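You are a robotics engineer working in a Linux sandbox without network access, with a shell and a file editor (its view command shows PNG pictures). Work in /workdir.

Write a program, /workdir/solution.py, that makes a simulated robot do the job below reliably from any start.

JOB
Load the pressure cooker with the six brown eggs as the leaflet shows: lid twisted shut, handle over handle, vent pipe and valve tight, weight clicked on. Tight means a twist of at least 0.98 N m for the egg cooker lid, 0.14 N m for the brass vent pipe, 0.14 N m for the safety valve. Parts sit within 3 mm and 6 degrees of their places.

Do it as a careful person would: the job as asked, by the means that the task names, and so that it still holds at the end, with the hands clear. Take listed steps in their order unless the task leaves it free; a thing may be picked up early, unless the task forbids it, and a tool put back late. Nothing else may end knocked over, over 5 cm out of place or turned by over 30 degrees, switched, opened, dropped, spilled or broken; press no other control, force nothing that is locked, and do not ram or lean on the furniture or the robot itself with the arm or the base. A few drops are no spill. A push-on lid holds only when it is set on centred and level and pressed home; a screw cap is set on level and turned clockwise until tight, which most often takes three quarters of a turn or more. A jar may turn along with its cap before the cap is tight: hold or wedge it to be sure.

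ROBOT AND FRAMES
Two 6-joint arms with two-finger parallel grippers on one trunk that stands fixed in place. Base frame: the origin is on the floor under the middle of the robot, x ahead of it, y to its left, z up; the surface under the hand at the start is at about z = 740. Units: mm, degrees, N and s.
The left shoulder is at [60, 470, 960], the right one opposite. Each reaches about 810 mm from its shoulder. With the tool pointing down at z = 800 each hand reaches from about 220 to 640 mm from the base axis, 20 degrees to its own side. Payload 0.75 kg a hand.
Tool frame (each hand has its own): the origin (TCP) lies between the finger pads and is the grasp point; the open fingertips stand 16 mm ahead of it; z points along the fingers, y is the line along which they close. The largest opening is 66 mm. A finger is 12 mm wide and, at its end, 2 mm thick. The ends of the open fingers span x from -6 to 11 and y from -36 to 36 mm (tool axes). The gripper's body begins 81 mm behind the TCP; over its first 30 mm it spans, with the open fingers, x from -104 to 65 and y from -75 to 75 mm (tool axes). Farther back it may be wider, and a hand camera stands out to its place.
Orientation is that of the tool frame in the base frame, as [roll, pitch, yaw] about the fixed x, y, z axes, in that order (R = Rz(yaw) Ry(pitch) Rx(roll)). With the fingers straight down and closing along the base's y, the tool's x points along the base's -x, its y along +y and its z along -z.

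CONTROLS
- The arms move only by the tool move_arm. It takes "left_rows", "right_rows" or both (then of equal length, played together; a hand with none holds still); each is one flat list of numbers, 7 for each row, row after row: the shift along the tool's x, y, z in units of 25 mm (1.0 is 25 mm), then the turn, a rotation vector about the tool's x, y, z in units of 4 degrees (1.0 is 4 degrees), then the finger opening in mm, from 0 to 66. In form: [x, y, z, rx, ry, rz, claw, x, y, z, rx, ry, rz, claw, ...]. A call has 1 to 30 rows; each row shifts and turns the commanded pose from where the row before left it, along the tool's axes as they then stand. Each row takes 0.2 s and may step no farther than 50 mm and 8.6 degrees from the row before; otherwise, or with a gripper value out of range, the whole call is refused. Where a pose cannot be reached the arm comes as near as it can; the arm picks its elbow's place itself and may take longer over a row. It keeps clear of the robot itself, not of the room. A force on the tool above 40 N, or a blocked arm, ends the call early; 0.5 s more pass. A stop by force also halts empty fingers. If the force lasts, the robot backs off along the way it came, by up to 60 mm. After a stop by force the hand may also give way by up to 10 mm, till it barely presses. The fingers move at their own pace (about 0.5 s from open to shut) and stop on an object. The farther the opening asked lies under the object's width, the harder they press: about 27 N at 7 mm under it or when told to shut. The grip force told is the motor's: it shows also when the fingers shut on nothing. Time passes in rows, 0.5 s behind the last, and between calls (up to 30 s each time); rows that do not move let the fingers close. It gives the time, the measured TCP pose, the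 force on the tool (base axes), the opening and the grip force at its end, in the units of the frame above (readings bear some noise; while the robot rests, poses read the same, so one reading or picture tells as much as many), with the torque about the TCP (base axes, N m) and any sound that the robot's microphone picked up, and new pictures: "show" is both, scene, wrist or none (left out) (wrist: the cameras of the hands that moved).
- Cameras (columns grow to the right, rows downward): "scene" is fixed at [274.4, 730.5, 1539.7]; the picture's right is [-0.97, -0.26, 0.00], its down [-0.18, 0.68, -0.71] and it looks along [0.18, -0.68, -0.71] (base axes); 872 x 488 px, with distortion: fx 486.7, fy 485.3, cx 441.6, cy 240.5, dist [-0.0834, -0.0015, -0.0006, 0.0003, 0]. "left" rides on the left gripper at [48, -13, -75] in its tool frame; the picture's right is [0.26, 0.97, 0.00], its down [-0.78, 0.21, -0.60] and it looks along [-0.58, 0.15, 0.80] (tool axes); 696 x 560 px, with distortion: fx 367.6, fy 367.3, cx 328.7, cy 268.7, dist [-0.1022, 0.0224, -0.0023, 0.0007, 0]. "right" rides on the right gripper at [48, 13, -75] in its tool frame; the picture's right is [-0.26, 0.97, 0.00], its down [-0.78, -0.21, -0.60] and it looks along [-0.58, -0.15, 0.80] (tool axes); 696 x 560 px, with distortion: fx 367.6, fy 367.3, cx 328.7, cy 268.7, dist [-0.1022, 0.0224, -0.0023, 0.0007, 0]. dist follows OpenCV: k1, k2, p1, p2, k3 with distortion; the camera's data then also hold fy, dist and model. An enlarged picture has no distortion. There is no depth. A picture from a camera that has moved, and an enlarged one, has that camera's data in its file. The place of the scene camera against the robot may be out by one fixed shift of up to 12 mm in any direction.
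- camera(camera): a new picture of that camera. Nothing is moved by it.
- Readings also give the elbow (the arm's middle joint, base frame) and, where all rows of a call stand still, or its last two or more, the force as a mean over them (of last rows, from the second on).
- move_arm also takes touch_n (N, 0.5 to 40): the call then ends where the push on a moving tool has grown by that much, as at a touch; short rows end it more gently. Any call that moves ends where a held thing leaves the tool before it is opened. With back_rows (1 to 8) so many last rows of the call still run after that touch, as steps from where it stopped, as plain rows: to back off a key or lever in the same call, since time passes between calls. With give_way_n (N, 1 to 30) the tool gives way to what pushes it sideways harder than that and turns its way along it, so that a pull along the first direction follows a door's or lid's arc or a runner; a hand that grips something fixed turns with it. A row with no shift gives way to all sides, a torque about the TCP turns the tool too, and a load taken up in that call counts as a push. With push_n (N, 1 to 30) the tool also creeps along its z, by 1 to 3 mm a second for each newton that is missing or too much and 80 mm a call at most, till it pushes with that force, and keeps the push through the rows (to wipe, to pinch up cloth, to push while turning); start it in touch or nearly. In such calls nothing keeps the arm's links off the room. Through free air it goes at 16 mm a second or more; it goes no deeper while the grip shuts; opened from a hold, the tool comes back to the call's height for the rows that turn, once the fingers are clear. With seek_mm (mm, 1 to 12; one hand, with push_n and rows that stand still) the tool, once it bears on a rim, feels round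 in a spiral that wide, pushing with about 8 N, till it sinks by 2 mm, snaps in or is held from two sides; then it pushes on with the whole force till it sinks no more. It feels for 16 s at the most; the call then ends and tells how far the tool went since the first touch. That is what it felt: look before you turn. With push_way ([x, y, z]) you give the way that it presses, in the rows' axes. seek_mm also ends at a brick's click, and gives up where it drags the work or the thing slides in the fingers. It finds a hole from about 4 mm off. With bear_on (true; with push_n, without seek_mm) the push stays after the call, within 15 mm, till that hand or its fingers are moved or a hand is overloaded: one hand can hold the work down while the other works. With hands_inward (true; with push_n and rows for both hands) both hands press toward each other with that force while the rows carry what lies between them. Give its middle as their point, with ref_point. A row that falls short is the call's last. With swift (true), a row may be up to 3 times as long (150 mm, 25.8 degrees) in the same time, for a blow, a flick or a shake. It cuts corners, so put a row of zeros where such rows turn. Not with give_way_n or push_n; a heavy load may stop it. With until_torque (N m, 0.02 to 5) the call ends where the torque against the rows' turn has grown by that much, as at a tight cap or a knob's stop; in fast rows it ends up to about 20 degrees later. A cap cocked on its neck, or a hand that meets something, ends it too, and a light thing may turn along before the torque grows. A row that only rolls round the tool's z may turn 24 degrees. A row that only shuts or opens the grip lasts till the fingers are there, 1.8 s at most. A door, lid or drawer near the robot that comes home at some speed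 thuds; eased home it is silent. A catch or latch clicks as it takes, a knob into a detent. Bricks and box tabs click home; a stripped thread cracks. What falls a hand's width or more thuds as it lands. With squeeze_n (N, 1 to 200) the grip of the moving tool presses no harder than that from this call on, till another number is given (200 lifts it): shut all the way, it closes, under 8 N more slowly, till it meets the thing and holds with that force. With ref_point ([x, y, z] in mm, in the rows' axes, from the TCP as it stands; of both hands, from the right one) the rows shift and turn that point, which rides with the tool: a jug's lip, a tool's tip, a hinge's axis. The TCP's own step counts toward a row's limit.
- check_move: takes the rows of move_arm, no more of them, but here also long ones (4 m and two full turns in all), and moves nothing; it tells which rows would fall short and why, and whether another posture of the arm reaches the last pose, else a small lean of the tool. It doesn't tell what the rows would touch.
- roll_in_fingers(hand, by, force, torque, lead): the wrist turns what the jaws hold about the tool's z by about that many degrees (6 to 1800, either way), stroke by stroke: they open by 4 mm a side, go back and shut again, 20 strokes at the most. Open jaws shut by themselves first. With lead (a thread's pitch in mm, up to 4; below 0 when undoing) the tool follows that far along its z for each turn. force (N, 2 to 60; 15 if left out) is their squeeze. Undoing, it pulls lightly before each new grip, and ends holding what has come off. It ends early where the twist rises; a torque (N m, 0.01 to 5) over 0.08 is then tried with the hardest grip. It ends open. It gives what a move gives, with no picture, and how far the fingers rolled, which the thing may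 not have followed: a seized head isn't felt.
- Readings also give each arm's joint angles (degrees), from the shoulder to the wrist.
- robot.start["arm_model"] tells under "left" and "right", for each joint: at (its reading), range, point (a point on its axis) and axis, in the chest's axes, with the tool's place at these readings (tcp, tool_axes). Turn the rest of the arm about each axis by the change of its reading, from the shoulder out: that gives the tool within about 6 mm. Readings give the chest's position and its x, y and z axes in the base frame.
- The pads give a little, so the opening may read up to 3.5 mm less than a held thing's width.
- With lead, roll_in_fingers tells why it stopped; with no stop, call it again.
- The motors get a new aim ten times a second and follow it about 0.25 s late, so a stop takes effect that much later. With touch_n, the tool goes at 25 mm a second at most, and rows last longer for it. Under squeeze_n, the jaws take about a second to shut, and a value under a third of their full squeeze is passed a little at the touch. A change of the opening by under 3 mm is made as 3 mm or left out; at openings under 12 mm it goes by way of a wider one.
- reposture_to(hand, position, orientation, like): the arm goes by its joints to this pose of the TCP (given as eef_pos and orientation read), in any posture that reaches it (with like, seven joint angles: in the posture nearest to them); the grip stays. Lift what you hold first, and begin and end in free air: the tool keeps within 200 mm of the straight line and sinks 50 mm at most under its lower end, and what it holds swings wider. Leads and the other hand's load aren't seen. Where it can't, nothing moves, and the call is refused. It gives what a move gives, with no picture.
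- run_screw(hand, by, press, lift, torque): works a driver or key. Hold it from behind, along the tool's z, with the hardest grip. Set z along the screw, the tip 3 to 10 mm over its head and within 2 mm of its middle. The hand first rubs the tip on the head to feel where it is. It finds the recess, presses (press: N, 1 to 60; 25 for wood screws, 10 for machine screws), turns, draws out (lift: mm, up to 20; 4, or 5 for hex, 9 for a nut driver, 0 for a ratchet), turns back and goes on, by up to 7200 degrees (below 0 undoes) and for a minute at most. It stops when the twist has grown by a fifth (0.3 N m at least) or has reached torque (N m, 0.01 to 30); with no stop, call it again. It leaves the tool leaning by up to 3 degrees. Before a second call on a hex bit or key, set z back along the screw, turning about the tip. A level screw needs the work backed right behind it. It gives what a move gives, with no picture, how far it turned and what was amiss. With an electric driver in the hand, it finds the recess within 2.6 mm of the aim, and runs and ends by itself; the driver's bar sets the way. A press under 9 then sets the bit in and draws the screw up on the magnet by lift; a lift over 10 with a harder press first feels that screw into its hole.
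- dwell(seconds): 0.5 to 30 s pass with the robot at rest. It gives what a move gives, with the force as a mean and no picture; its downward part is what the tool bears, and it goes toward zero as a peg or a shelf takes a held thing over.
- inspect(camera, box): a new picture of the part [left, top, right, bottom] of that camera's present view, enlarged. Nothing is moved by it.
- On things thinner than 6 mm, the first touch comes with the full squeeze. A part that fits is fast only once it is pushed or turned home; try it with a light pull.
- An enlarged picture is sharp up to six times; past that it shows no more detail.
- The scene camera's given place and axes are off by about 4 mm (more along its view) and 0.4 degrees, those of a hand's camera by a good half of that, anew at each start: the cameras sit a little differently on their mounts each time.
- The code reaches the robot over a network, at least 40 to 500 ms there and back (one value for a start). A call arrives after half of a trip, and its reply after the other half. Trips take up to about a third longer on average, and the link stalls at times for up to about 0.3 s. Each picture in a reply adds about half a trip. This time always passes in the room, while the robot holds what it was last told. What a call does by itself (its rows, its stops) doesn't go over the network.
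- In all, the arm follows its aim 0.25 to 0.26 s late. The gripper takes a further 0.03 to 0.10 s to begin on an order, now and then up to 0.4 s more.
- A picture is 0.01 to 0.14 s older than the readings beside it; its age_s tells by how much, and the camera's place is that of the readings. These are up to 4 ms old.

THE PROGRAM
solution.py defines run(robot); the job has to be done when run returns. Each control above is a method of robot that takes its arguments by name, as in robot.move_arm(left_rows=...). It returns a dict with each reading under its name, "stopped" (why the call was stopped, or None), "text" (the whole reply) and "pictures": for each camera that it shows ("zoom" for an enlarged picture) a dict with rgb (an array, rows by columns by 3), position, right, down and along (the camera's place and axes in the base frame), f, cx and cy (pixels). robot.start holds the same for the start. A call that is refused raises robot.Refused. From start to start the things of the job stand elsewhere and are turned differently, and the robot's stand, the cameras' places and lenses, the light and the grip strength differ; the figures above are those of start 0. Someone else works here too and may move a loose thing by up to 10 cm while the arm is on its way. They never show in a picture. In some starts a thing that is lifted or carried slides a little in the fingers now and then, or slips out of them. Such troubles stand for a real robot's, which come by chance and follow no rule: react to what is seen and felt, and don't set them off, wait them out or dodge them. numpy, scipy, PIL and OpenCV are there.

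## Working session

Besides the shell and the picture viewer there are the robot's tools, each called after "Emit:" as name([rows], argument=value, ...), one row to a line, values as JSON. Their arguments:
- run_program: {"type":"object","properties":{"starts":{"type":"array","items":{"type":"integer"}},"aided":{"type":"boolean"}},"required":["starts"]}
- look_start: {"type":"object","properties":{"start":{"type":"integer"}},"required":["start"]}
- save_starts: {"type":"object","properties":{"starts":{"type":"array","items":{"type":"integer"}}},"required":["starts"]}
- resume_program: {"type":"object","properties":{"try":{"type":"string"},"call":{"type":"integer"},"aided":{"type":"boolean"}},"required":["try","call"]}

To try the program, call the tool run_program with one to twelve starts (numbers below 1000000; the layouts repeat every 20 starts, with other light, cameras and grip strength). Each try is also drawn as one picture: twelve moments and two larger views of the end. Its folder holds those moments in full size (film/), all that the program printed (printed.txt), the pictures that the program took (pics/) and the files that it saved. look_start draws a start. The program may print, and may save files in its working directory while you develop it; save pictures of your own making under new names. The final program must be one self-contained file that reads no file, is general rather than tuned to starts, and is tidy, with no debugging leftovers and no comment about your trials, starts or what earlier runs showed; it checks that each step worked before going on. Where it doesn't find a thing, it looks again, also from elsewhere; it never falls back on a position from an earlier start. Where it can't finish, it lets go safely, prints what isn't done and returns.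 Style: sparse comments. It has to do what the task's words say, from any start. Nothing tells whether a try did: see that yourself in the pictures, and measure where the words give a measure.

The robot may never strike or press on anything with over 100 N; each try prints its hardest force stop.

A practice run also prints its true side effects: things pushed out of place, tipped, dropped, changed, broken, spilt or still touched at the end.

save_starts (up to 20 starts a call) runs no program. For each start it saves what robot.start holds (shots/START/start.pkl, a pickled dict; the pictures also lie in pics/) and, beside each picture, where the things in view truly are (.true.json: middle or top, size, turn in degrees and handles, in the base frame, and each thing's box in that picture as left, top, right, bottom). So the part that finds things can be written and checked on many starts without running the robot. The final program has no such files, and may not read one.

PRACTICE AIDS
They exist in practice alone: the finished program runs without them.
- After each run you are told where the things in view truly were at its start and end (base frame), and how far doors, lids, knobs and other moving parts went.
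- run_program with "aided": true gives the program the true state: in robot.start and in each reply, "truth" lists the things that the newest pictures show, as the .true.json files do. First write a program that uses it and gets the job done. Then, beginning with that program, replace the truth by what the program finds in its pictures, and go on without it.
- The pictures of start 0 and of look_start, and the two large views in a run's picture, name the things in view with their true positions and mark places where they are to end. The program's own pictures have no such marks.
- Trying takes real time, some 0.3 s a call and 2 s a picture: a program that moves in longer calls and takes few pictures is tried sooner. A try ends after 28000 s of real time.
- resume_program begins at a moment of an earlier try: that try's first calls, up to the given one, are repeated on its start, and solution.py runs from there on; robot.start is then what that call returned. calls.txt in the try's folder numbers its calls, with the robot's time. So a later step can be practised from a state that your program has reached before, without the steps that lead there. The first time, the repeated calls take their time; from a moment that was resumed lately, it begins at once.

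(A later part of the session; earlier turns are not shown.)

```bash
cd /workdir && cat src/a_base.py src/b_shapes.py
```

```text
"""Load the pressure cooker: rack, six eggs, lid, vent pipe, safety valve, weight.

The hand cameras fit edge models of the parts. One Kalman filter holds the parts'
poses together with the arms' joint offsets and camera mounts. Units: mm, degrees.
"""
import cv2
import numpy as np
from scipy.spatial import ConvexHull
from scipy.spatial.transform import Rotation

UP = np.array([0.0, 0.0, 1.0])
BOARD = 752.0


class Trouble(Exception):
    """A step could not be finished."""


# ---------------------------------------------------------------- geometry

def rot(vector):
    return cv2.Rodrigues(np.radians(np.asarray(vector, float)))[0]


def frame(place=(0, 0, 0), axes=np.eye(3)):
    pose = np.eye(4)
    pose[:3, :3], pose[:3, 3] = axes, place
    return pose


def flat(place, yaw=0.0):
    return frame(place, rot(yaw * UP))


def down(place, yaw, lean=0.0):
    """Tool pointing down with its -x along yaw; lean swings the tip towards yaw."""
    return frame(place, rot(yaw * UP) @ rot([0, 180 - lean, 0]))


def moved(pose, shift):
    return frame(pose[:3, 3] + shift, pose[:3, :3])


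def nudged(pose, twist):
    return frame(pose[:3, 3] + twist[:3], rot(twist[3:]) @ pose[:3, :3])


def turned(pose, centre, vector):
    return frame(centre, rot(vector)) @ moved(pose, -np.asarray(centre))


def between(start, end):
    turn = Rotation.from_matrix(end[:3, :3] @ start[:3, :3].T).as_rotvec(degrees=True)
    return np.r_[end[:3, 3] - start[:3, 3], turn]


def apply(pose, points):
    return np.asarray(points, float) @ pose[:3, :3].T + pose[:3, 3]


def lever(offset):
    """Refers a twist to a point that lies `offset` farther on."""
    matrix = np.eye(6)
    matrix[:3, 3:] = np.radians(np.cross(np.eye(3), offset)).T
    return matrix


def both(axes):
    return np.kron(np.eye(2), axes)


def heading(angle):
    return np.array([np.cos(np.radians(angle)), np.sin(np.radians(angle)), 0.0])


def bearing(vector):
    return np.degrees(np.arctan2(vector[1], vector[0]))


def wrap(angle, period=360):
    return (angle + period / 2) % period - period / 2


def tilt(pose):
    return np.degrees(np.arccos(min(1.0, abs(pose[2, 2]))))


def span(vector):
    return float(np.hypot(vector[0], vector[1]))


inverse = np.linalg.inv
norm = np.linalg.norm


# ---------------------------------------------------------------- shapes

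class Solid:
    """Convex piece of a part; `centred` pieces look the same at every yaw."""

    def __init__(self, points, centred=False, drawn=True):
        self.points, self.centred, self.drawn = points, centred, drawn
        hull = ConvexHull(points)
        self.faces = hull.equations
        self.planes = self.faces[np.unique(self.faces.round(3), axis=0, return_index=True)[1]]
        face, corner = np.nonzero(hull.neighbors > np.arange(len(self.faces))[:, None])
        self.sides = face, hull.neighbors[face, corner]
        self.ends = [points[hull.simplices[face, (corner + k) % 3]] for k in (1, 2)]
        self.sharp = (self.faces[face, :3] * self.faces[self.sides[1], :3]).sum(1) < 0.55
        self.middle = (points.min(0) + points.max(0)) / 2
        self.radius = norm(points - self.middle, axis=1).max()

    def edges(self, eye):
        front = self.faces[:, :3] @ eye + self.faces[:, 3] > 0
        one, other = front[self.sides[0]], front[self.sides[1]]
        shown = ((one != other) | (self.sharp & one)) & self.drawn
        return self.ends[0][shown], self.ends[1][shown]

    def hides(self, eye, points):
        rays = points - eye
        near = norm(np.cross(rays, self.middle - eye), axis=1) < self.radius * norm(rays, axis=1)
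        rate = rays[near] @ self.planes[:, :3].T + 1e-12
        cross = -(self.planes[:, :3] @ eye + self.planes[:, 3] + 0.25) / rate
        near[near] = (np.where(rate < 0, cross, 0).max(1, initial=0)
                      < np.where(rate > 0, cross, 1).min(1, initial=1))
        return near

    def distance(self, points):
        return (points @ self.planes[:, :3].T + self.planes[:, 3]).max(1)


class Vessel(Solid):
    """A piece of the pot, whose inside shows through the mouth."""

    def hides(self, eye, points):
        mouth = points + (eye - points) * ((POT_TOP + 0.1 - points[:, 2]) / (eye[2] - points[:, 2]))[:, None]
        return super().hides(eye, points) & ((norm(mouth[:, :2], axis=1) > POT_MOUTH) | (eye[2] < POT_TOP))


class Wire:
    """An edge that hides nothing, such as the lip of a hole."""

    def __init__(self, points, centred=False, closed=True):
        self.centred = centred
        self.ends = (points, np.roll(points, -1, 0)) if closed else (points[:-1], points[1:])

    def edges(self, eye):
        return self.ends


def lathe(profile, sides=40, at=(0, 0, 0)):
    ring = np.array([heading(a) for a in np.arange(sides) * 360 / sides])
    return np.vstack([r * ring + z * UP + at for r, z in profile])


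def bar(x0, x1, half_width, z0, z1, fillet=3.5):
    middle = np.array([x0 + x1, 0, z0 + z1]) / 2
    half = np.array([(x1 - x0) / 2, half_width, (z1 - z0) / 2]) - fillet
    octant = np.array([heading(a) * np.cos(b) + UP * np.sin(b)
                       for a in (0, 30, 60, 90) for b in np.radians([0, 30, 60])] + [UP])
    return np.vstack([middle + np.array([x, y, z]) * (half + fillet * octant)
                      for x in (1, -1) for y in (1, -1) for z in (1, -1)])


POT_TOP, POT_MOUTH = 100.0, 93.0
PLATE, HOLE_RING, KNOB_TOP = 18.0, 58.0, 90.0
LID_SEAT, BOSS_TOP, VALVE_BOSS = 90.0, 37.0, np.array([-58.5, 0, 0])
EGG_RISE = np.linspace(-1.45, 1.45, 21)

# Origins lie on each part's axis: at the foot, but at the egg's middle and under
# the collars of pipe and valve. Handles point along x.
POT = [Vessel(lathe([(101.7, POT_TOP), (101.7, 97)], 96), True),
       Wire(lathe([(POT_MOUTH, POT_TOP + 0.3)], 96), True),
       Vessel(lathe([(94.5, 98), (94.5, 5), (93, 1.5), (90, 0)], 96), True),
       Solid(bar(95, 225, 14, 67, 83)), Solid(bar(-125.5, -93, 28, 77.5, 87))]
RACK = [Solid(lathe([(88, PLATE), (88, PLATE - 2)], 96), True),
        Solid(lathe([(8.7, KNOB_TOP), (10.2, 89.3), (10.8, 87.7), (10.8, 73)]), True),
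        Solid(lathe([(4, PLATE), (4, 73)], 12), True, drawn=False),
        *[Wire(lathe([(16.7, PLATE + 0.1)], at=HOLE_RING * heading(a))) for a in range(0, 360, 60)]]
LID = [Solid(lathe([(108, 0), (108, 11.4), (90, 19.5), (60, 27), (30, 30)], 96), True),
       Solid(lathe([(11, 28), (11, BOSS_TOP)]), True), Wire(lathe([(5.1, BOSS_TOP + 0.1)]), True),
       Solid(lathe([(12, 24), (12, BOSS_TOP)], at=VALVE_BOSS)),
       Wire(lathe([(5.9, BOSS_TOP + 0.1)], at=VALVE_BOSS)),
       Solid(bar(49, 129, 13.3, 30, 53)), Solid(bar(108, 225, 14, 14, 36))]
EGG = [Solid(lathe(zip(21.5 * np.cos(EGG_RISE) * (1 - 0.07 * np.sin(EGG_RISE)), 28 * np.sin(EGG_RISE)), 32), True)]
PIPE = [Solid(lathe([(12, 0), (12, 12)]), True), Solid(lathe([(3.8, 12), (3.8, 32.5), (2.5, 34)], 24), True)]
VALVE = [Solid(lathe([(13.8, 0), (13.8, 14)], 6)), Solid(lathe([(4, 14), (4, 16)], 24), True)]
WEIGHT = [Solid(lathe([(13.8, 0), (13.8, 28), (12.5, 33), (9, 36)]), True)]

# One finger, with y counted outwards from the opening: its outline as the hand's
# camera sees it, and the pieces that block the view.
FINGER_EDGES = np.array([(14, 14, -10), (8, 0, 18), (-1.5, 0, 18), (-20, 6, -32)], float)
FINGER_BULK = [np.array([(8, 0, 18), (-1.5, 0, 18), (-28, 8, -52), (-20, 60, -60), (24, 8, -50), (14, 15, -12)], float),
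               np.array([(x, y, z) for x, z in ((10, -12), (22, -25), (24, -45), (-20, -45), (-5, -15))
                         for y in (17, 60)], float)]


def on_finger(points, side, gap):
    return (points + [0, gap / 2, 0]) * [1, side, 1]


def hand_points(gap):
    """Points that outline the gripper, for keeping it clear of things."""
    finger = np.array([(x * wide + 2, y * thick, z) for z, wide, thick in
                       ((17, 5, 2), (0, 11, 9), (-15, 16, 16), (-35, 22, 23), (-55, 27, 28), (-75, 27, 30))
                       for x in (-1, 1) for y in (0.3, 1)])
    rail = [(x, y, -81) for x in (-25, 25) for y in range(-75, 76, 25)]
    cameras = [(x, y, -78) for x in (-104, -78, -52, 45, 65) for y in (-28, 0, 28)]
    return np.vstack([on_finger(finger, 1, gap), on_finger(finger, -1, gap), rail, cameras])


def outline(shape, eye, spacing):
    """Points, tangents and pieces of the edges seen from `eye`, `spacing` radians apart."""
    ends = [piece.edges(eye) for piece in shape]
    owner = np.concatenate([np.full(len(a), k) for k, (a, _) in enumerate(ends)])
    start, end = (np.vstack(e) for e in zip(*ends))
    along, rays = end - start, (start + end) / 2 - eye
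    lengths = norm(np.cross(along, rays), axis=1) / (rays ** 2).sum(1) + 1e-12
    total = np.r_[0, np.cumsum(lengths)]
    marks = np.arange(0, total[-1], min(spacing, total[-1] / 70))
    edge = np.minimum(np.searchsorted(total, marks, 'right') - 1, len(lengths) - 1)
    points = start[edge] + along[edge] * ((marks - total[edge]) / lengths[edge])[:, None]
    shown = np.ones(len(points), bool)
    for k, piece in enumerate(shape):
        if isinstance(piece, Solid):
            shown &= ~piece.hides(eye, points) | (owner[edge] == k)
    edge = edge[shown]
    return points[shown], along[edge] / norm(along[edge], axis=1)[:, None], owner[edge]
```

```bash
cd /workdir && cat src/c_picture.py src/d_world.py src/e_arm.py; cat build.py
```

```text
# ---------------------------------------------------------------- pictures

class Picture:
    """An undistorted hand-camera picture with its edges. Points are in camera axes."""

    PAD, BINS = 50, 12

    def __init__(self, data, blockers):
        height, width = data['rgb'].shape[:2]
        lens = np.array([[data['f'], 0, data['cx']], [0, data.get('fy', data['f']), data['cy']], [0, 0, 1]])
        self.focal, self.centre = data['f'], lens[:2, 2] + self.PAD
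        self.size = np.array([width, height]) + 2 * self.PAD
        ideal = np.array([[self.focal, 0, self.centre[0]], [0, self.focal, self.centre[1]], [0, 0, 1]])
        u, v = cv2.initUndistortRectifyMap(lens, np.array(data.get('dist', np.zeros(5)), float), None,
                                           ideal, tuple(self.size), cv2.CV_32FC1)
        self.rgb = cv2.remap(np.ascontiguousarray(data['rgb'], np.uint8), u, v, cv2.INTER_CUBIC,
                             borderMode=cv2.BORDER_REPLICATE)
        self.inside = (u > 3) & (v > 3) & (u < width - 4) & (v < height - 4)
        self.inside[[0, -1]] = self.inside[:, [0, -1]] = False
        blocked = np.zeros(u.shape, np.uint8)
        for points in blockers:
            cv2.fillConvexPoly(blocked, cv2.convexHull(self.pixels(points).astype(np.int32)), 1)
        self.open = self.inside & (cv2.dilate(blocked, np.ones((11, 11), np.uint8)) == 0)

        smooth = cv2.GaussianBlur(self.rgb.astype(np.float32), (0, 0), 0.8)
        self.tone = 100 * np.log(smooth + 0.3 * smooth[self.open].mean())
        soft = cv2.GaussianBlur(self.tone, (0, 0), 0.7)
        dx, dy = cv2.Sobel(soft, -1, 1, 0) / 8, cv2.Sobel(soft, -1, 0, 1) / 8
        xx, yy, xy = (dx * dx).sum(2), (dy * dy).sum(2), (dx * dy).sum(2)
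        strength = np.sqrt((xx + yy + np.hypot(xx - yy, 2 * xy)) / 2)
        angle = np.arctan2(2 * xy, xx - yy) / 2
        self.faint = max(1.3, 2.2 * np.percentile(strength[self.open], 35))
        slopes = [(40 * strength * part(angle)).astype(np.int16) for part in (np.cos, np.sin)]
        edges = cv2.Canny(*slopes, 40 * self.faint, 70 * self.faint, L2gradient=True) > 0
        self.apart = np.array([
            cv2.distanceTransform(np.uint8(~edges | (np.abs(wrap(np.degrees(angle) - k * 180 / self.BINS, 180)) > 17)),
                                  cv2.DIST_L2, 3) for k in range(self.BINS)])

    def pixels(self, points):
        return np.clip(points[..., :2] / np.maximum(points[..., 2:], 1) * self.focal + self.centre, -4000, 4000)

    def cells(self, pixels):
        column, row = np.moveaxis(np.clip(np.rint(pixels).astype(int), 0, self.size - 1), -1, 0)
        return row, column

    def shows(self, points):
        return self.open[self.cells(self.pixels(points))] & (points[..., 2] > 15)

    def normals(self, points, tangents):
        along = self.pixels(points + 0.1 * tangents) - self.pixels(points)
        return along[:, ::-1] * [1, -1] / (norm(along, axis=1)[:, None] + 1e-9)

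    def closeness(self, points, normals, reach):
        """1 on an edge that runs the same way, 0 from `reach` pixels off, nan where unseen."""
        bins = np.rint(np.arctan2(normals[:, 1], normals[:, 0]) / np.pi * self.BINS).astype(int) % self.BINS
        cells = self.cells(self.pixels(points))
        return np.where(self.open[cells], np.maximum(0, 1 - self.apart[(bins, *cells)] / reach), np.nan)

    def offsets(self, points, normals, reach):
        """Distance along each normal to the likeliest edge, nan where there is none."""
        steps = np.arange(-reach - 1, reach + 1.1, 0.5)
        line = self.pixels(points)[:, None] + normals[:, None] * steps[:, None]
        aside = normals[:, None, ::-1] * [1, -1]
        profile = sum(cv2.remap(self.tone, (line + k * aside).astype(np.float32), None, cv2.INTER_LINEAR)
                      for k in (-1.5, 0, 1.5)) / 3
        slope = norm(profile[:, 2:] - profile[:, :-2], axis=2)
        before, here, after, steps = slope[:, :-2], slope[:, 1:-1], slope[:, 2:], steps[2:-2]
        merit = ((here >= before) & (here > after) & (here > self.faint)) * np.minimum(here, 6 * self.faint)
        merit = merit * np.exp(-(steps / reach) ** 2)
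        best = np.arange(len(points)), merit.argmax(1)
        bend = np.minimum(before[best] - 2 * here[best] + after[best], -1e-6)
        return np.where(merit[best] > 0, steps[best[1]] + (before[best] - after[best]) / bend / 4, np.nan)

    def colour(self, points):
        points = points[self.shows(points)]
        return np.median(self.rgb[self.cells(self.pixels(points))], axis=0) if len(points) else None


# ---------------------------------------------------------------- the estimate

class Thing:
    """A part with its estimated pose: in the base frame, or in the hand that holds it."""

    def __init__(self, world, name, shape, rest=0.0, period=0, looks=None):
        self.world, self.name, self.shape, self.rest = world, name, shape, rest
        self.period, self.looks = period, looks
        self.slot = world.add(np.ones(6))
        self.base, self.holder, self.shown = None, None, True
        self.solids = [piece for piece in shape if isinstance(piece, Solid)]
        world.things.append(self)

    def put(self, pose, shift, turn, rise=0.4, lean=0.2, holder=None):
        self.base, self.holder = pose, holder
        self.world.reset(self.slot, [shift, shift, rise, lean, lean, turn])

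    @property
    def local(self):
        return nudged(self.base, self.world.state[self.slot])

    @property
    def pose(self):
        return self.holder.pose @ self.local if self.holder else self.local

    @property
    def place(self):
        return self.pose[:3, 3]

    @property
    def yaw(self):
        return bearing(self.pose[:3, 0])


class World:
    """Kalman filter over the arms' errors and the things' poses, fed by edge fits."""

    SPACING = 7

    def __init__(self):
        self.state, self.cover, self.things = np.zeros(0), np.zeros((0, 0)), []
        self.scatter = self.add(np.ones(6))

    def add(self, deviations):
        slot = slice(len(self.state), len(self.state) + 6)
        self.state, self.cover = np.pad(self.state, (0, 6)), np.pad(self.cover, (0, 6))
        self.reset(slot, deviations)
        return slot

    def reset(self, slot, deviations, keep=0.0):
        self.state[slot] *= keep
        self.cover[slot] *= keep
        self.cover[:, slot] *= keep
        self.loosen(slot, np.sqrt(1 - keep ** 2) * np.array(deviations, float))

    def loosen(self, slot, deviations):
        self.cover[slot, slot] += np.diag(np.array(deviations, float) ** 2)

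    def present(self):
        return [thing for thing in self.things if thing.base is not None and thing.shown]

    def relative(self, arm, thing):
        """Pose of the thing in the camera, and how its twist depends on the state."""
        hand, hand_link = arm.linked()
        seat, link = arm.camera_seat(), np.zeros((6, len(self.state)))
        link[:, thing.slot] = np.eye(6)
        in_hand = thing.local
        if thing.holder is not arm:
            link = both(hand[:3, :3].T) @ (link - lever(in_hand[:3, 3] - hand[:3, 3]) @ hand_link)
            in_hand = inverse(hand) @ in_hand
        link[:, arm.seat] = -lever(in_hand[:3, 3] - seat[:3, 3])
        link = both(seat[:3, :3].T) @ link
        link[:, self.scatter] = np.eye(6)
        return nudged(inverse(seat) @ in_hand, self.state[self.scatter]), link

    def edges(self, arm, thing, picture):
        """The thing's edge points that nothing else hides, in its own axes."""
        eye, pose = (arm.pose @ arm.camera_seat())[:3, 3], thing.pose
        points, tangents, owner = outline(thing.shape, apply(inverse(pose), eye), self.SPACING / picture.focal)
        shown = np.ones(len(points), bool)
        for other in self.present():
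            if other is not thing:
                back = inverse(other.pose)
                there, eye_there = apply(back @ pose, points), apply(back, eye)
                for solid in other.solids:
                    shown &= ~solid.hides(eye_there, there)
        return points[shown], tangents[shown], owner[shown]

    def fit(self, arm, thing, picture, guess=np.zeros(6), reaches=(6, 4, 3, 2, 2)):
        """Fits the thing's edges. Returns (share that match, surprise, state, cover), changing nothing."""
        self.reset(self.scatter, [0.3] * 3 + [0.25] * 3)
        prior, result = self.state.copy(), (0.0, 0.0, None, None)
        self.state[thing.slot] += guess
        for step, reach in enumerate(reaches):
            pose, link = self.relative(arm, thing)
            if step % 2 == 0:
                points, tangents, owner = self.edges(arm, thing, picture)
            seen = apply(pose, points)
            shown = picture.shows(seen) if thing.solids else picture.inside[picture.cells(picture.pixels(seen))]
            if shown.sum() < 20:
                break
            seen = seen[shown]
            normals = picture.normals(seen, tangents[shown] @ pose[:3, :3].T)
            offsets = picture.offsets(seen, normals, reach)
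            weights = np.nan_to_num(1 / (1 + (offsets / (0.4 + reach / 4)) ** 2) ** 2)
            slope = np.c_[normals, -(normals * seen[:, :2]).sum(1) / seen[:, 2]] * picture.focal / seen[:, 2:]
            slope = np.c_[slope, np.radians(np.cross(seen - pose[:3, 3], slope))]
            information = slope.T * weights @ slope
            pull = slope.T @ (weights * np.nan_to_num(offsets)) + information @ link @ (self.state - prior)
            spread = link @ self.cover @ link.T
            blend = inverse(np.eye(6) + information @ spread)
            gain = self.cover @ link.T @ blend
            self.state = prior + gain @ pull
        else:
            match = np.abs(offsets) < 1.3
            if thing.solids:
                match &= picture.closeness(seen, normals, 4) > 0
            surprise = blend @ pull @ spread @ blend @ pull
            self.last = seen, match, owner[shown]
            result = match.sum() / (len(match) + 8), surprise, self.state, self.cover - gain @ information @ link @ self.cover
        self.state = prior
        return result

    def guesses(self, arm, thing, picture, around, reach, turn, count):
        """Poses near `around` where the thing's outline lies best on the picture's edges."""
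        camera = arm.pose @ arm.camera_seat()
        view = inverse(camera)

        def rate(pose, shifts, turns, centred):
            points, tangents, owner = outline(thing.shape, apply(inverse(pose), camera[:3, 3]), 10 / picture.focal)
            if centred:
                keep = np.array([piece.centred for piece in thing.shape])[owner]
                keep |= keep.sum() < 25
                points, tangents = points[keep][::1 + keep.sum() // 120], tangents[keep][::1 + keep.sum() // 120]
            rates = []
            for angle in turns:
                seen_pose = view @ pose @ flat([0, 0, 0], angle)
                seen = apply(seen_pose, points)
                near = picture.closeness(seen + (shifts @ view[:3, :3].T)[:, None],
                                         picture.normals(seen, tangents @ seen_pose[:3, :3].T), 4.5)
                rates.append(np.nansum(near, 1) / (0.85 * np.isfinite(near).sum(1) + 0.15 * len(points) + 3))
            return np.array(rates)

        def grid(half, step):
            line = np.arange(-(half // step), half // step + 1) * step
            return np.stack([*np.meshgrid(line, line), np.zeros((len(line),) * 2)], -1).reshape(-1, 3)

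        found, tile = [], min(reach, 45)
        for block in grid(reach + tile - 1, 2 * tile):
            pose = moved(around, block)
            seen = apply(view, pose[:3, 3])
            if reach > tile and (seen[2] < 40 or span(seen) > 1.4 * seen[2] or norm(seen) > 700):
                continue
            shifts = grid(tile, min(tile, 2.5 * norm(seen) / picture.focal))
            rates = rate(pose, shifts, [0], turn > 4)[0]
            for _ in range(min(count, 2)):
                best = shifts[rates.argmax()]
                found.append((rates.max(), moved(pose, best)))
                rates[norm(shifts - best, axis=1) < 8] = 0
        found = sorted(found, key=lambda item: -item[0])[:2 * count]
        if thing.period and turn > 1:
            turn, fine = min(turn, thing.period / 2), np.arange(-10, 10.1, 1.25)
            fine, shifts = fine[np.abs(fine) <= turn], grid(2, 2)
            for k, (_, pose) in enumerate(found):
                options = []
                for angle in np.arange(-((turn + 9) // 20), (turn + 9) // 20 + 1) * 20:
                    rates = rate(pose @ flat([0, 0, 0], angle), shifts, fine, False)
                    i, j = np.unravel_index(rates.argmax(), rates.shape)
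                    options.append((rates.max(), moved(pose, shifts[j]) @ flat([0, 0, 0], angle + fine[i])))
                found[k] = max(options, key=lambda item: item[0])
        return sorted(found, key=lambda item: -item[0])[:count]

# ---------------------------------------------------------------- arms

class Arm:
    """Moves the true tool pose: allows for joint offsets, sag and the joints' dead band."""

    JOINTS = [0, 1, 3, 4, 5, 6]
    BAND = np.array([0.27, 0.7, 0.5, 0.17, 0.1, 0.34])
    NOISE = np.array([0.55] * 3 + [0.12] * 3)

    def __init__(self, robot, side, world):
        self.robot, self.side, self.world = robot, side, world
        start, model = robot.start, robot.start['arm_model'][side]
        chest = frame(start['chest position'], np.array(start['chest axes']).T)
        self.zero, self.limits, points, axes = (np.array(model[key], float)[self.JOINTS]
                                                for key in ('at', 'range', 'point', 'axis'))
        self.points = apply(chest, points)
        self.axes = axes @ chest[:3, :3].T / norm(axes, axis=1)[:, None]
        self.tool = chest @ frame(model['tcp'], Rotation.from_matrix(np.array(model['tool_axes']).T).as_matrix())
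        self.shoulder = self.points[1]
        self.hand = np.sign(self.shoulder[1])
        self.read(start)
        camera = start['pictures'][side]
        view = Rotation.from_matrix(np.array([camera['right'], camera['down'], camera['along']]).T).as_matrix()
        self.mount = inverse(self.reading) @ frame(camera['position'], view)
        self.offset = world.add([1.2, 1.2, 1.2, 2.5, 1.5, 2.0])
        self.flex = world.add([0.8] * 3 + [0.15] * 3)
        self.seat = world.add([2.5] * 3 + [0.3] * 3)
        self.seen_from = self.q
        self.opening, self.load = 66.0, None
        self.drift = np.r_[0, -0.5, 0, -0.5, 0, 0, self.BAND]
        self.drift_cover = np.diag(np.r_[np.full(6, 0.4), 0.25 * self.BAND] ** 2)
        self.command, self.slack = self.reading, np.zeros(6)

    def forward(self, q):
        """Tool pose and Jacobian."""
        chain, axes, points = np.eye(4), np.empty((6, 3)), np.empty((6, 3))
        for j in range(6):
            axes[j], points[j] = chain[:3, :3] @ self.axes[j], apply(chain, self.points[j])
            turn = rot(self.axes[j] * (q[j] - self.zero[j]))
            chain = chain @ frame(self.points[j] - turn @ self.points[j], turn)
        pose = chain @ self.tool
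        return pose, np.vstack([np.radians(np.cross(axes, pose[:3, 3] - points)).T, axes.T])

    def solve(self, pose, q):
        for _ in range(30):
            reached, jacobian = self.forward(q)
            error = between(reached, pose)
            if np.abs(error).max() < 0.02:
                return q
            step = np.linalg.solve(jacobian.T @ jacobian + 1e-4 * np.eye(6), jacobian.T @ error)
            q = q + step * min(1, 25 / np.abs(step).max())
        return None

    def posture(self, pose, margin=0.0):
        """Joint readings that put the true tool at `pose` with the elbow up, or None."""
        wrist = apply(pose, [0, 0, -200]) - self.shoulder
        if not 200 < norm(wrist) < 600 - margin:
            return None
        pose = nudged(pose, -self.world.state[self.flex])
        outward = bearing(wrist)
        seed = np.array([-self.hand * outward, 20, 90, 0, 70, self.hand * wrap(bearing(-pose[:3, 0]) - outward)])
        seed[5] *= self.hand * np.sign(self.axes[5] @ self.tool[:3, 2]) * -1
        q = self.solve(pose, seed)
        if q is None:
            return None
        q = wrap(q - self.world.state[self.offset])
        inside = np.all((q > self.limits[:, 0] + 3) & (q < self.limits[:, 1] - 3))
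        return q if inside and q[2] > 15 and q[4] > 15 and abs(q[3]) < 80 else None

    def read(self, reply):
        key = self.side + '_'
        axes = Rotation.from_euler('xyz', reply[key + 'orientation'], degrees=True).as_matrix()
        self.reading = frame(reply[key + 'eef_pos'], axes)
        joints = np.array(reply[key + 'joint angles'], float)[self.JOINTS]
        refined = self.solve(self.reading, joints)
        self.q = joints if refined is None or np.abs(refined - joints).max() > 1 else refined
        self.gap, self.force = reply[key + 'finger_gap'], np.array(reply[key + 'force'])
        self.moment, self.reply = np.array(reply[key + 'moment']), reply

    def linked(self):
        """True tool pose, and how it depends on the filter's state."""
        state = self.world.state
        pose, jacobian = self.forward(self.q + state[self.offset])
        link = np.zeros((6, len(state)))
        link[:, self.offset], link[:, self.flex] = jacobian, np.eye(6)
        return nudged(pose, state[self.flex]), link

    @property
    def pose(self):
        return self.linked()[0]

    @property
    def place(self):
        return self.pose[:3, 3]

    def camera_seat(self):
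        return nudged(self.mount, self.world.state[self.seat])

    def learn(self, command, travel):
        """Updates sag and dead band from how far the joints stopped short of their command."""
        back = inverse(self.forward(self.q)[1])
        field = np.minimum(travel / 120 + 0.03, 3) * np.array([1.3] * 3 + [0.2] * 3) ** 2
        self.drift_cover[:6, :6] += back * field @ back.T
        link = np.hstack([np.eye(6), np.diag(self.slack)])
        noise = back * self.NOISE ** 2 @ back.T + np.diag((self.BAND * (np.abs(self.slack) < 1)) ** 2)
        gain = self.drift_cover @ link.T @ inverse(link @ self.drift_cover @ link.T + noise)
        self.drift += gain @ (command - self.q - link @ self.drift)
        self.drift_cover -= gain @ link @ self.drift_cover

    def resync(self):
        """After the robot has set its own aim, carry on from the reached pose."""
        self.command, self.slack = self.reading, np.zeros(6)
        self.loosen(0.5)

    def loosen(self, degrees):
        self.drift_cover[:6, :6] += np.diag((degrees * np.array([0.4, 1, 1, 1, 1, 1])) ** 2)

    def send(self, poses, **options):
        """Plays commanded poses. True if the call ran through."""
        for first in range(0, len(poses), 30):
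            rows, last = [], self.command
            for pose in poses[first:first + 30]:
                step = both(last[:3, :3].T) @ between(last, pose)
                rows += [*(step[:3] / 25), *(step[3:] / 4), self.opening]
                last = pose
            reply = self.robot.move_arm(**{self.side + '_rows': [float(v) for v in rows]}, **options)
            self.command = last
            self.read(reply)
            if reply['stopped'] or 'out of reach' in reply['text']:
                self.resync()
                return False
        return True

    def follow(self, path, touching=False, **options):
        """Takes the joints along `path`. In free air the result corrects later moves."""
        poses, last, start = [self.command], self.q, self.reading
        for q in path:
            self.slack = np.clip(self.slack + (q - last) / 0.12, -1, 1)
            command = q + self.drift[:6] + self.drift[6:] * self.slack
            pose, last = self.forward(command)[0], q
            step = between(poses[-1], pose)
            parts = int(max(norm(step[:3]) / 48, norm(step[3:]) / 8.3)) + 1
            poses += [nudged(poses[-1], step * k / parts) for k in range(1, parts)] + [pose]
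        through = self.send(poses[1:], **options)
        if through and not touching:
            way = between(start, self.reading)
            self.learn(command, norm(way[:3]) + 2 * norm(way[3:]))
        return through

    def go(self, pose, speed=36.0, **options):
        """Moves the true tool in a straight line to `pose`, `speed` mm a row at most."""
        goal = self.posture(pose)
        if goal is None:
            raise Trouble(f'the {self.side} hand cannot reach {pose[:3, 3].round()}')
        start, end = self.forward(self.q)[0], self.forward(goal)[0]
        via = [self.forward(self.q + (goal - self.q) * t)[0] for t in np.linspace(0, 1, 5)]
        turn = sum(norm(between(a, b)[3:]) for a, b in zip(via, via[1:]))
        count = int(1.25 * max(norm(end[:3, 3] - start[:3, 3]) / speed, turn / min(7.5, speed / 3))) + 1
        path = []
        for t in np.arange(1, count + 1) / count:
            t -= 0.04 * np.sin(2 * np.pi * t)
            q = self.q + (goal - self.q) * t
            on_line = self.solve(frame(start[:3, 3] * (1 - t) + end[:3, 3] * t, self.forward(q)[0][:3, :3]), q)
            path.append(q if on_line is None else on_line)
        return self.follow(path, **options)

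    def settle(self, pose, within=1.2, speed=36.0):
        for _ in range(4):
            self.go(pose, speed)
            error = between(self.pose, pose)
            if norm(error[:3]) < within and norm(error[3:]) < within / 2:
                break

    def fingers(self, opening, rows=1, **options):
        self.opening = float(opening)
        self.send([self.command] * rows, **options)


import glob,sys
open('/workdir/core.py','w').write(''.join(open(f).read() for f in sorted(glob.glob('/workdir/src/*.py'))))
```

View /workdir/start0/pics/000_scene.png

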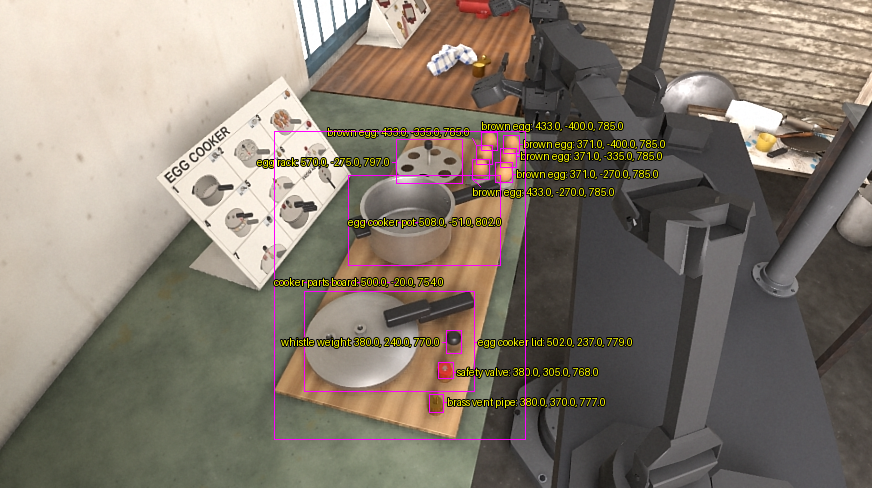

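```bash
cd /workdir && ls runs && ls runs/008*/ runs/008*/pics runs/005*/ runs/005*/pics runs/006*/pics && cat dev.py && cat mont.py && cat shots/0/pics/*left*.json | head -80
```

```text
002_start1
003_start0
004_start0
005_start0
006_start2
007_start0
008_start0
009_start0
010_start0
011_start0
012_start0
013_start0
014_start0
015_start0
016_start0
017_start0
018_start0
runs/005_start0/:
calls.txt
film
film.png
log.pkl
pics
printed.txt
solution.py

runs/005_start0/pics:
000_left.json
000_left.png
000_right.json
000_right.png
000_scene.json
000_scene.png
006_right.json
006_right.png
006_scene.json
006_scene.png
045_right.json
045_right.png
046_right.json
046_right.png
048_right.json
048_right.png
049_right.json
049_right.png
050_right.json
050_right.png
052_right.json
052_right.png
053_right.json
053_right.png
053_scene.json
053_scene.png
054_right.json
054_right.png
055_right.json
055_right.png
057_left.json
057_left.png
058_left.json
058_left.png
059_left.json
059_left.png
061_left.json
061_left.png
063_left.json
063_left.png
065_left.json
065_left.png
065_scene.json
065_scene.png

runs/006_start2/pics:
000_left.json
000_left.png
000_right.json
000_right.png
000_scene.json
000_scene.png
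001_left.json
001_left.png
002_right.json
002_right.png
002_scene.json
002_scene.png
003_left.json
003_left.png
004_left.json
004_left.png
005_left.json
005_left.png
006_left.json
006_left.png
008_left.json
008_left.png
010_left.json
010_left.png
012_left.json
012_left.png
013_left.json
013_left.png
014_left.json
014_left.png
016_left.json
016_left.png
017_left.json
017_left.png
018_left.json
018_left.png
019_left.json
019_left.png
021_left.json
021_left.png
022_left.json
022_left.png
023_left.json
023_left.png
024_right.json
024_right.png
026_right.json
026_right.png
027_right.json
027_right.png
028_right.json
028_right.png
030_right.json
030_right.png
031_right.json
031_right.png
033_right.json
033_right.png
034_right.json
034_right.png
035_right.json
035_right.png
037_right.json
037_right.png
038_right.json
038_right.png
038_scene.json
038_scene.png

runs/008_start0/:
calls.txt
film
film.png
log.pkl
pics
printed.txt
solution.py

runs/008_start0/pics:
000_left.json
000_left.png
000_right.json
000_right.png
000_scene.json
000_scene.png
006_left.json
006_left.png
007_right.json
007_right.png
011_left.json
011_left.png
012_right.json
012_right.png
015_left.json
015_left.png
016_right.json
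016_right.png
020_left.json
020_left.png
021_right.json
021_right.png
024_left.json
024_left.png
025_right.json
025_right.png
032_left.json
032_left.png
035_left.json
035_left.png
import numpy as np, cv2, pickle, os, sys, time
from scipy.spatial.transform import Rotation as Rot
def Rof(o): return Rot.from_euler('xyz', o, degrees=True).as_matrix()
def rv(v): return Rot.from_rotvec(np.radians(v)).as_matrix()
def down(yaw, tilt=0): return rv([0,0,yaw]) @ rv([0,-tilt,0]) @ np.diag([-1.,1,-1])
LOG=[]
class Arm:
    def __init__(s, robot, side):
        s.r=robot; s.side=side; st=robot.start
        s.p=np.array(st[side+'_eef_pos']); s.R=Rof(st[side+'_orientation']); s.g=66 if st[side+'_gripper_force']<3 else 0
    def rows(s, p, R, step=25, rstep=6):
        p=np.array(p,float)
        r=Rot.from_matrix(s.R.T@R).as_rotvec()
        n=max(1,int(np.ceil(max(np.linalg.norm(p-s.p)/step, np.degrees(np.linalg.norm(r))/rstep))))
        d=(p-s.p)/n; out=[]
        for i in range(n):
            out+=list(s.R.T@d/25)+list(np.degrees(r)/n/4)+[s.g]
            s.R=s.R@Rot.from_rotvec(r/n).as_matrix(); s.p=s.p+d
        return [float(v) for v in out]
    def rep(s,r,tag):
        pm=np.array(r[s.side+'_eef_pos']); Rm=Rof(r[s.side+'_orientation'])
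        print(tag,s.side,r['clock'],'cmd',s.p.round(1),'err',(pm-s.p).round(1),np.degrees(Rot.from_matrix(Rm@s.R.T).as_rotvec()).round(1),'F',r[s.side+'_force'],r[s.side+'_moment'],'gap',r[s.side+'_finger_gap'],r[s.side+'_gripper_force'],r['stopped'],
              [l for l in r['text'].split('\n') if not l.startswith(('left','right','chest','clock'))])
        LOG.append((tag,s.side,s.p.copy(),s.R.copy(),r))
        if np.linalg.norm(pm-s.p)>25 or r['stopped']: s.p,s.R=pm,Rm
        return r
    def go(s,p,R=None,show='none',tag='',step=25,rstep=6,**k):
        R=s.R if R is None else R
        rows=s.rows(p,R,step,rstep)
        for i in range(0,len(rows),210):
            r=s.r.move_arm(**{s.side+'_rows':rows[i:i+210]},show=show if i+210>=len(rows) else 'none',**k)
            if r['stopped']: break
        return s.rep(r,tag)
    def grip(s,g,n=1,**k):
        s.g=g
        return s.rep(s.r.move_arm(**{s.side+'_rows':[0,0,0,0,0,0,g]*n},**k),'grip')
def save(): pickle.dump(LOG,open('log.pkl','wb'))
IX=[0,1,3,4,5,6]
class Kin:
    def __init__(s,st,side):
        m=st['arm_model'][side]; c=np.array(st['chest position'])
        s.at=np.array(m['at'])[IX]; s.pt=np.array(m['point'])[IX]+c; s.ax=np.array(m['axis'])[IX]; s.tcp=m['tcp']+c; s.R=np.array(m['tool_axes']).T
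    def fk(s,q):
        R=np.eye(3); t=np.zeros(3); A=[];P=[]
        for j in range(6):
            A.append(R@s.ax[j]); P.append(R@s.pt[j]+t); Rj=rv(s.ax[j]*(q[j]-s.at[j])); t=t+R@(s.pt[j]-Rj@s.pt[j]); R=R@Rj
        p=R@s.tcp+t; A=np.array(A)
        return p,R@s.R,np.vstack([np.radians(np.cross(A,p-np.array(P))).T,A.T])
    def ik(s,p,R,q):
        q=np.array(q,float)
        for i in range(60):
            p1,R1,J=s.fk(q); e=np.r_[p-p1,np.degrees(Rot.from_matrix(R@R1.T).as_rotvec())]
            if np.abs(e).max()<.02: return q
            d=np.linalg.solve(J.T@J+1e-3*np.eye(6),J.T@e); q+=d*min(1,15/np.abs(d).max())
OFF0={'right':[-0.35,0.39,-0.6,0.35,1.09,-1.79],'left':[-1.26,-1.17,0.34,4.28,-0.22,-0.49]}
class TArm(Arm):
    def __init__(s,robot,side):
        Arm.__init__(s,robot,side); s.k=Kin(pickle.load(open('/workdir/shots/0/start.pkl','rb')),side); s.off=np.array(OFF0[side]); s.q=np.array(robot.start[side+'_joint angles'])[IX]
    def rep(s,r,tag):
        Arm.rep(s,r,tag); s.q=np.array(r[s.side+'_joint angles'])[IX]; s.tp,s.tR,_=s.k.fk(s.q+s.off)
        print('      true',s.tp.round(1),s.tR[:,2].round(3),[l for l in r['text'].split('\n') if 'reach' in l or 'sound' in l or 'heard' in l]); return r
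    def to(s,p,R,**k):
        q=s.k.ik(np.array(p,float),R,s.q+s.off); p,R,_=s.k.fk(q-s.off); return s.go(p,R,**k)
    def fine(s,p,R,n=3,**k):
        r=s.to(p,R,**k)
        for i in range(n):
            if np.abs(s.tp-p).max()<1: break
            r=s.go(s.p+(p-s.tp),**k)
        return r
def U(a): return np.array([np.cos(np.radians(a)),np.sin(np.radians(a)),0])
def truth(robot,r=None,names=('pot','lid'),cam='scene'):
    r=r or robot.camera(camera=cam); out={}
    for t in r['truth']:
        n=t['name'].split()[-1]
        if n in names:
            c=np.array(t['centre']); a=t['yaw']+270
            if n=='pot': c=c-48.5*U(a)
            if n=='lid': c=c-58.5*U(a)
            out[n]=(c,a); print('   TRUTH',n,c.round(1),a,'tilt',t['tilt'],t['foot_top_z'],{k:v for k,v in t.items() if k not in('name','centre','size','yaw','tilt','foot_top_z','box')})
    return out
import cv2,numpy as np,sys
def mont(files,out,cols=3,w=620):
    ims=[]
    for f in files:
        i=cv2.imread(f) if isinstance(f,str) else f
        i=cv2.resize(i,(w,int(round(w*i.shape[0]/i.shape[1]))),interpolation=cv2.INTER_AREA)
        if isinstance(f,str): cv2.putText(i,f.split('/')[-1],(5,18),0,0.55,(0,255,255),2)
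        ims.append(i)
    h=max(i.shape[0] for i in ims)
    ims=[np.pad(i,((0,h-i.shape[0]),(0,0),(0,0))) for i in ims]
    while len(ims)%cols: ims.append(ims[0]*0)
    cv2.imwrite(out,np.vstack([np.hstack(ims[r:r+cols]) for r in range(0,len(ims),cols)]))
if __name__=='__main__':
    mont(sys.argv[3:],'/workdir/pics/m.png',int(sys.argv[1]),int(sys.argv[2]))
{"position": [234.6, 56.6, 1149.4], "right": [-0.2525, 0.9674, 0.021], "down": [0.7831, 0.1915, 0.5916], "along": [0.5682, 0.1658, -0.806], "f": 367.6, "cx": 328.7, "cy": 268.7, "fy": 367.3, "dist": [-0.1022, 0.0224, -0.0023, 0.0007, 0], "model": "radial", "age_s": 0.042}{"time_s": 0.0, "things": [{"name": "egg rack", "centre": [570.0, -275.0, 797.0], "size": [176.0, 176.0, 90.0], "yaw": -90.0, "tilt": 0, "foot_top_z": [752.0, 842.0], "box": [-17, 263, 76, 307]}, {"name": "brown egg", "centre": [433.0, -270.0, 785.0], "size": [43.0, 43.0, 56.0], "yaw": -90.0, "tilt": 0, "foot_top_z": [757.0, 813.0], "box": [-20, 148, 30, 169]}, {"name": "brown egg", "centre": [433.0, -335.0, 785.0], "size": [43.0, 43.0, 56.0], "yaw": -90.0, "tilt": 0, "foot_top_z": [757.0, 813.0], "box": [-47, 136, -20, 171]}, {"name": "brown egg", "centre": [433.0, -400.0, 785.0], "size": [43.0, 43.0, 56.0], "yaw": -90.0, "tilt": 0, "foot_top_z": [757.0, 813.0]}, {"name": "brown egg", "centre": [371.0, -270.0, 785.0], "size": [43.0, 43.0, 56.0], "yaw": -90.0, "tilt": 0, "foot_top_z": [757.0, 813.0], "box": [-35, 89, 25, 136]}, {"name": "brown egg", "centre": [371.0, -335.0, 785.0], "size": [43.0, 43.0, 56.0], "yaw": -90.0, "tilt": 0, "foot_top_z": [757.0, 813.0], "box": [-45, 86, -33, 118]}, {"name": "brown egg", "centre": [371.0, -400.0, 785.0], "size": [43.0, 43.0, 56.0], "yaw": -90.0, "tilt": 0, "foot_top_z": [757.0, 813.0]}, {"name": "egg cooker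 lid", "centre": [502.0, 237.0, 779.0], "size": [216.0, 333.0, 54.0], "yaw": -55.0, "tilt": 0, "foot_top_z": [752.0, 806.0], "box": [343, 192, 492, 385]}, {"name": "brass vent pipe", "centre": [380.0, 370.0, 777.0], "size": [24.0, 24.0, 42.0], "yaw": -90.0, "tilt": 0, "foot_top_z": [756.0, 798.0], "box": [532, 242, 556, 267]}, {"name": "safety valve", "centre": [380.0, 305.0, 768.0], "size": [27.0, 23.0, 24.0], "yaw": -90.0, "tilt": 0, "foot_top_z": [756.0, 780.0], "box": [487, 229, 512, 249]}, {"name": "whistle weight", "centre": [380.0, 240.0, 770.0], "size": [28.0, 28.0, 36.0], "yaw": -90.0, "tilt": 0, "foot_top_z": [752.0, 788.0], "box": [441, 211, 460, 222]}, {"name": "egg cooker pot", "centre": [508.0, -51.0, 802.0], "size": [204.0, 353.0, 100.0], "yaw": -50.0, "tilt": 0, "foot_top_z": [752.0, 852.0], "box": [56, 135, 287, 393]}, {"name": "cooker parts board", "centre": [500.0, -20.0, 754.0], "size": [860.0, 330.0, 28.0], "yaw": -90.0, "tilt": 0, "foot_top_z": [740.0, 768.0], "box": [-45, 50, 578, 385]}]}
```

```bash
cd /workdir && python3 mont.py 3 640 runs/008_start0/pics/006_left.png runs/008_start0/pics/011_left.png runs/008_start0/pics/015_left.png runs/008_start0/pics/020_left.png runs/008_start0/pics/024_left.png runs/008_start0/pics/025_right.png; cat runs/008_start0/calls.txt | cut -c1-150 | head -40; cat runs/008_start0/solution.py; cat ba2.py
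```

```text
1 3.8 s move_arm
2 7.7 s move_arm
3 8.9 s move_arm
4 10.2 s move_arm
5 10.3 s camera
6 10.6 s camera
7 12.1 s move_arm
8 13.6 s move_arm
9 13.7 s camera
10 14.0 s camera
11 15.5 s move_arm
12 16.9 s move_arm
13 17.1 s camera
14 17.3 s camera
15 18.9 s move_arm
16 20.3 s move_arm
17 20.5 s camera
18 20.7 s camera
19 22.2 s move_arm
20 23.5 s move_arm
21 23.6 s camera
22 23.9 s camera
23 25.6 s move_arm
24 27.7 s move_arm
25 29.5 s move_arm
26 33.6 s move_arm
27 33.7 s camera
28 37.5 s move_arm
29 37.6 s camera
import sys; sys.path.insert(0,'/workdir')
from dev import *
def run(robot):
    L=TArm(robot,'left'); R=TArm(robot,'right')
    L.to([430,260,930],down(-90,30))
    R.to([430,-170,960],down(90,30))
    for g in (66,45,25,10,0):
        L.grip(g,3,show='none'); R.grip(g,3,show='none')
        for s in ('left','right'):
            r=robot.camera(camera=s); LOG.append((f'gap{g}',s,None,None,r)); print(r.keys())
    L.grip(66,3); R.grip(66,3)
    L.to([430,130,900],down(-90,30))
    R.to([430,-60,960],down(0,0))
    r=robot.camera(camera='left'); LOG.append(('side','left',None,None,r))
    R.to([430,-60,960],down(90,0))
    r=robot.camera(camera='left'); LOG.append(('side','left',None,None,r))
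    save()
from ba import *
G1,E=pickle.load(open('ba.pkl','rb')); G.update(G1)
G.update(pt_x=545,pt_y=-20,pe_x1=127,ph_x1=225,pt_fl=4,pt_Ri=92,pt_Rb=95,ld_x=550,ld_y=270,ld_z2=30)
C=load()
S=build(G); PL={k:planes(V if len(V)<300 else V[::3]) for k,(n,kind,V) in enumerate(S) if kind in 'so' and n!='bd'}
for c in C:
    if c.name.find('start0')>0: c.e=np.array([.3,-5,1,-.2,1,1.4]) if 'right' in c.name else np.array([-2,5,8,-4,1,2.])
    else: c.e=np.array([3.4,0,2.5,1.9,1,-1.3]) if 'right' in c.name else np.array([-2,-3,0,2.5,-1,-3.])
solve(C,G,[],[20,16,14,12,10,8,6])
free=[k for k in G if k not in('bd','st_r','rk_R','ld_R','ld_r1')]
solve(C,G,free,[8,6,6,5,5,4,4,3,3])
pickle.dump((G,{c.name:c.e for c in C}),open('ba2.pkl','wb'))
for i,c in enumerate(C): print(i,c.name[9:].replace('/pics',''),c.e.round(1),round(c.q,2))
show(C,[9,13,16,24,27,31],640)
```

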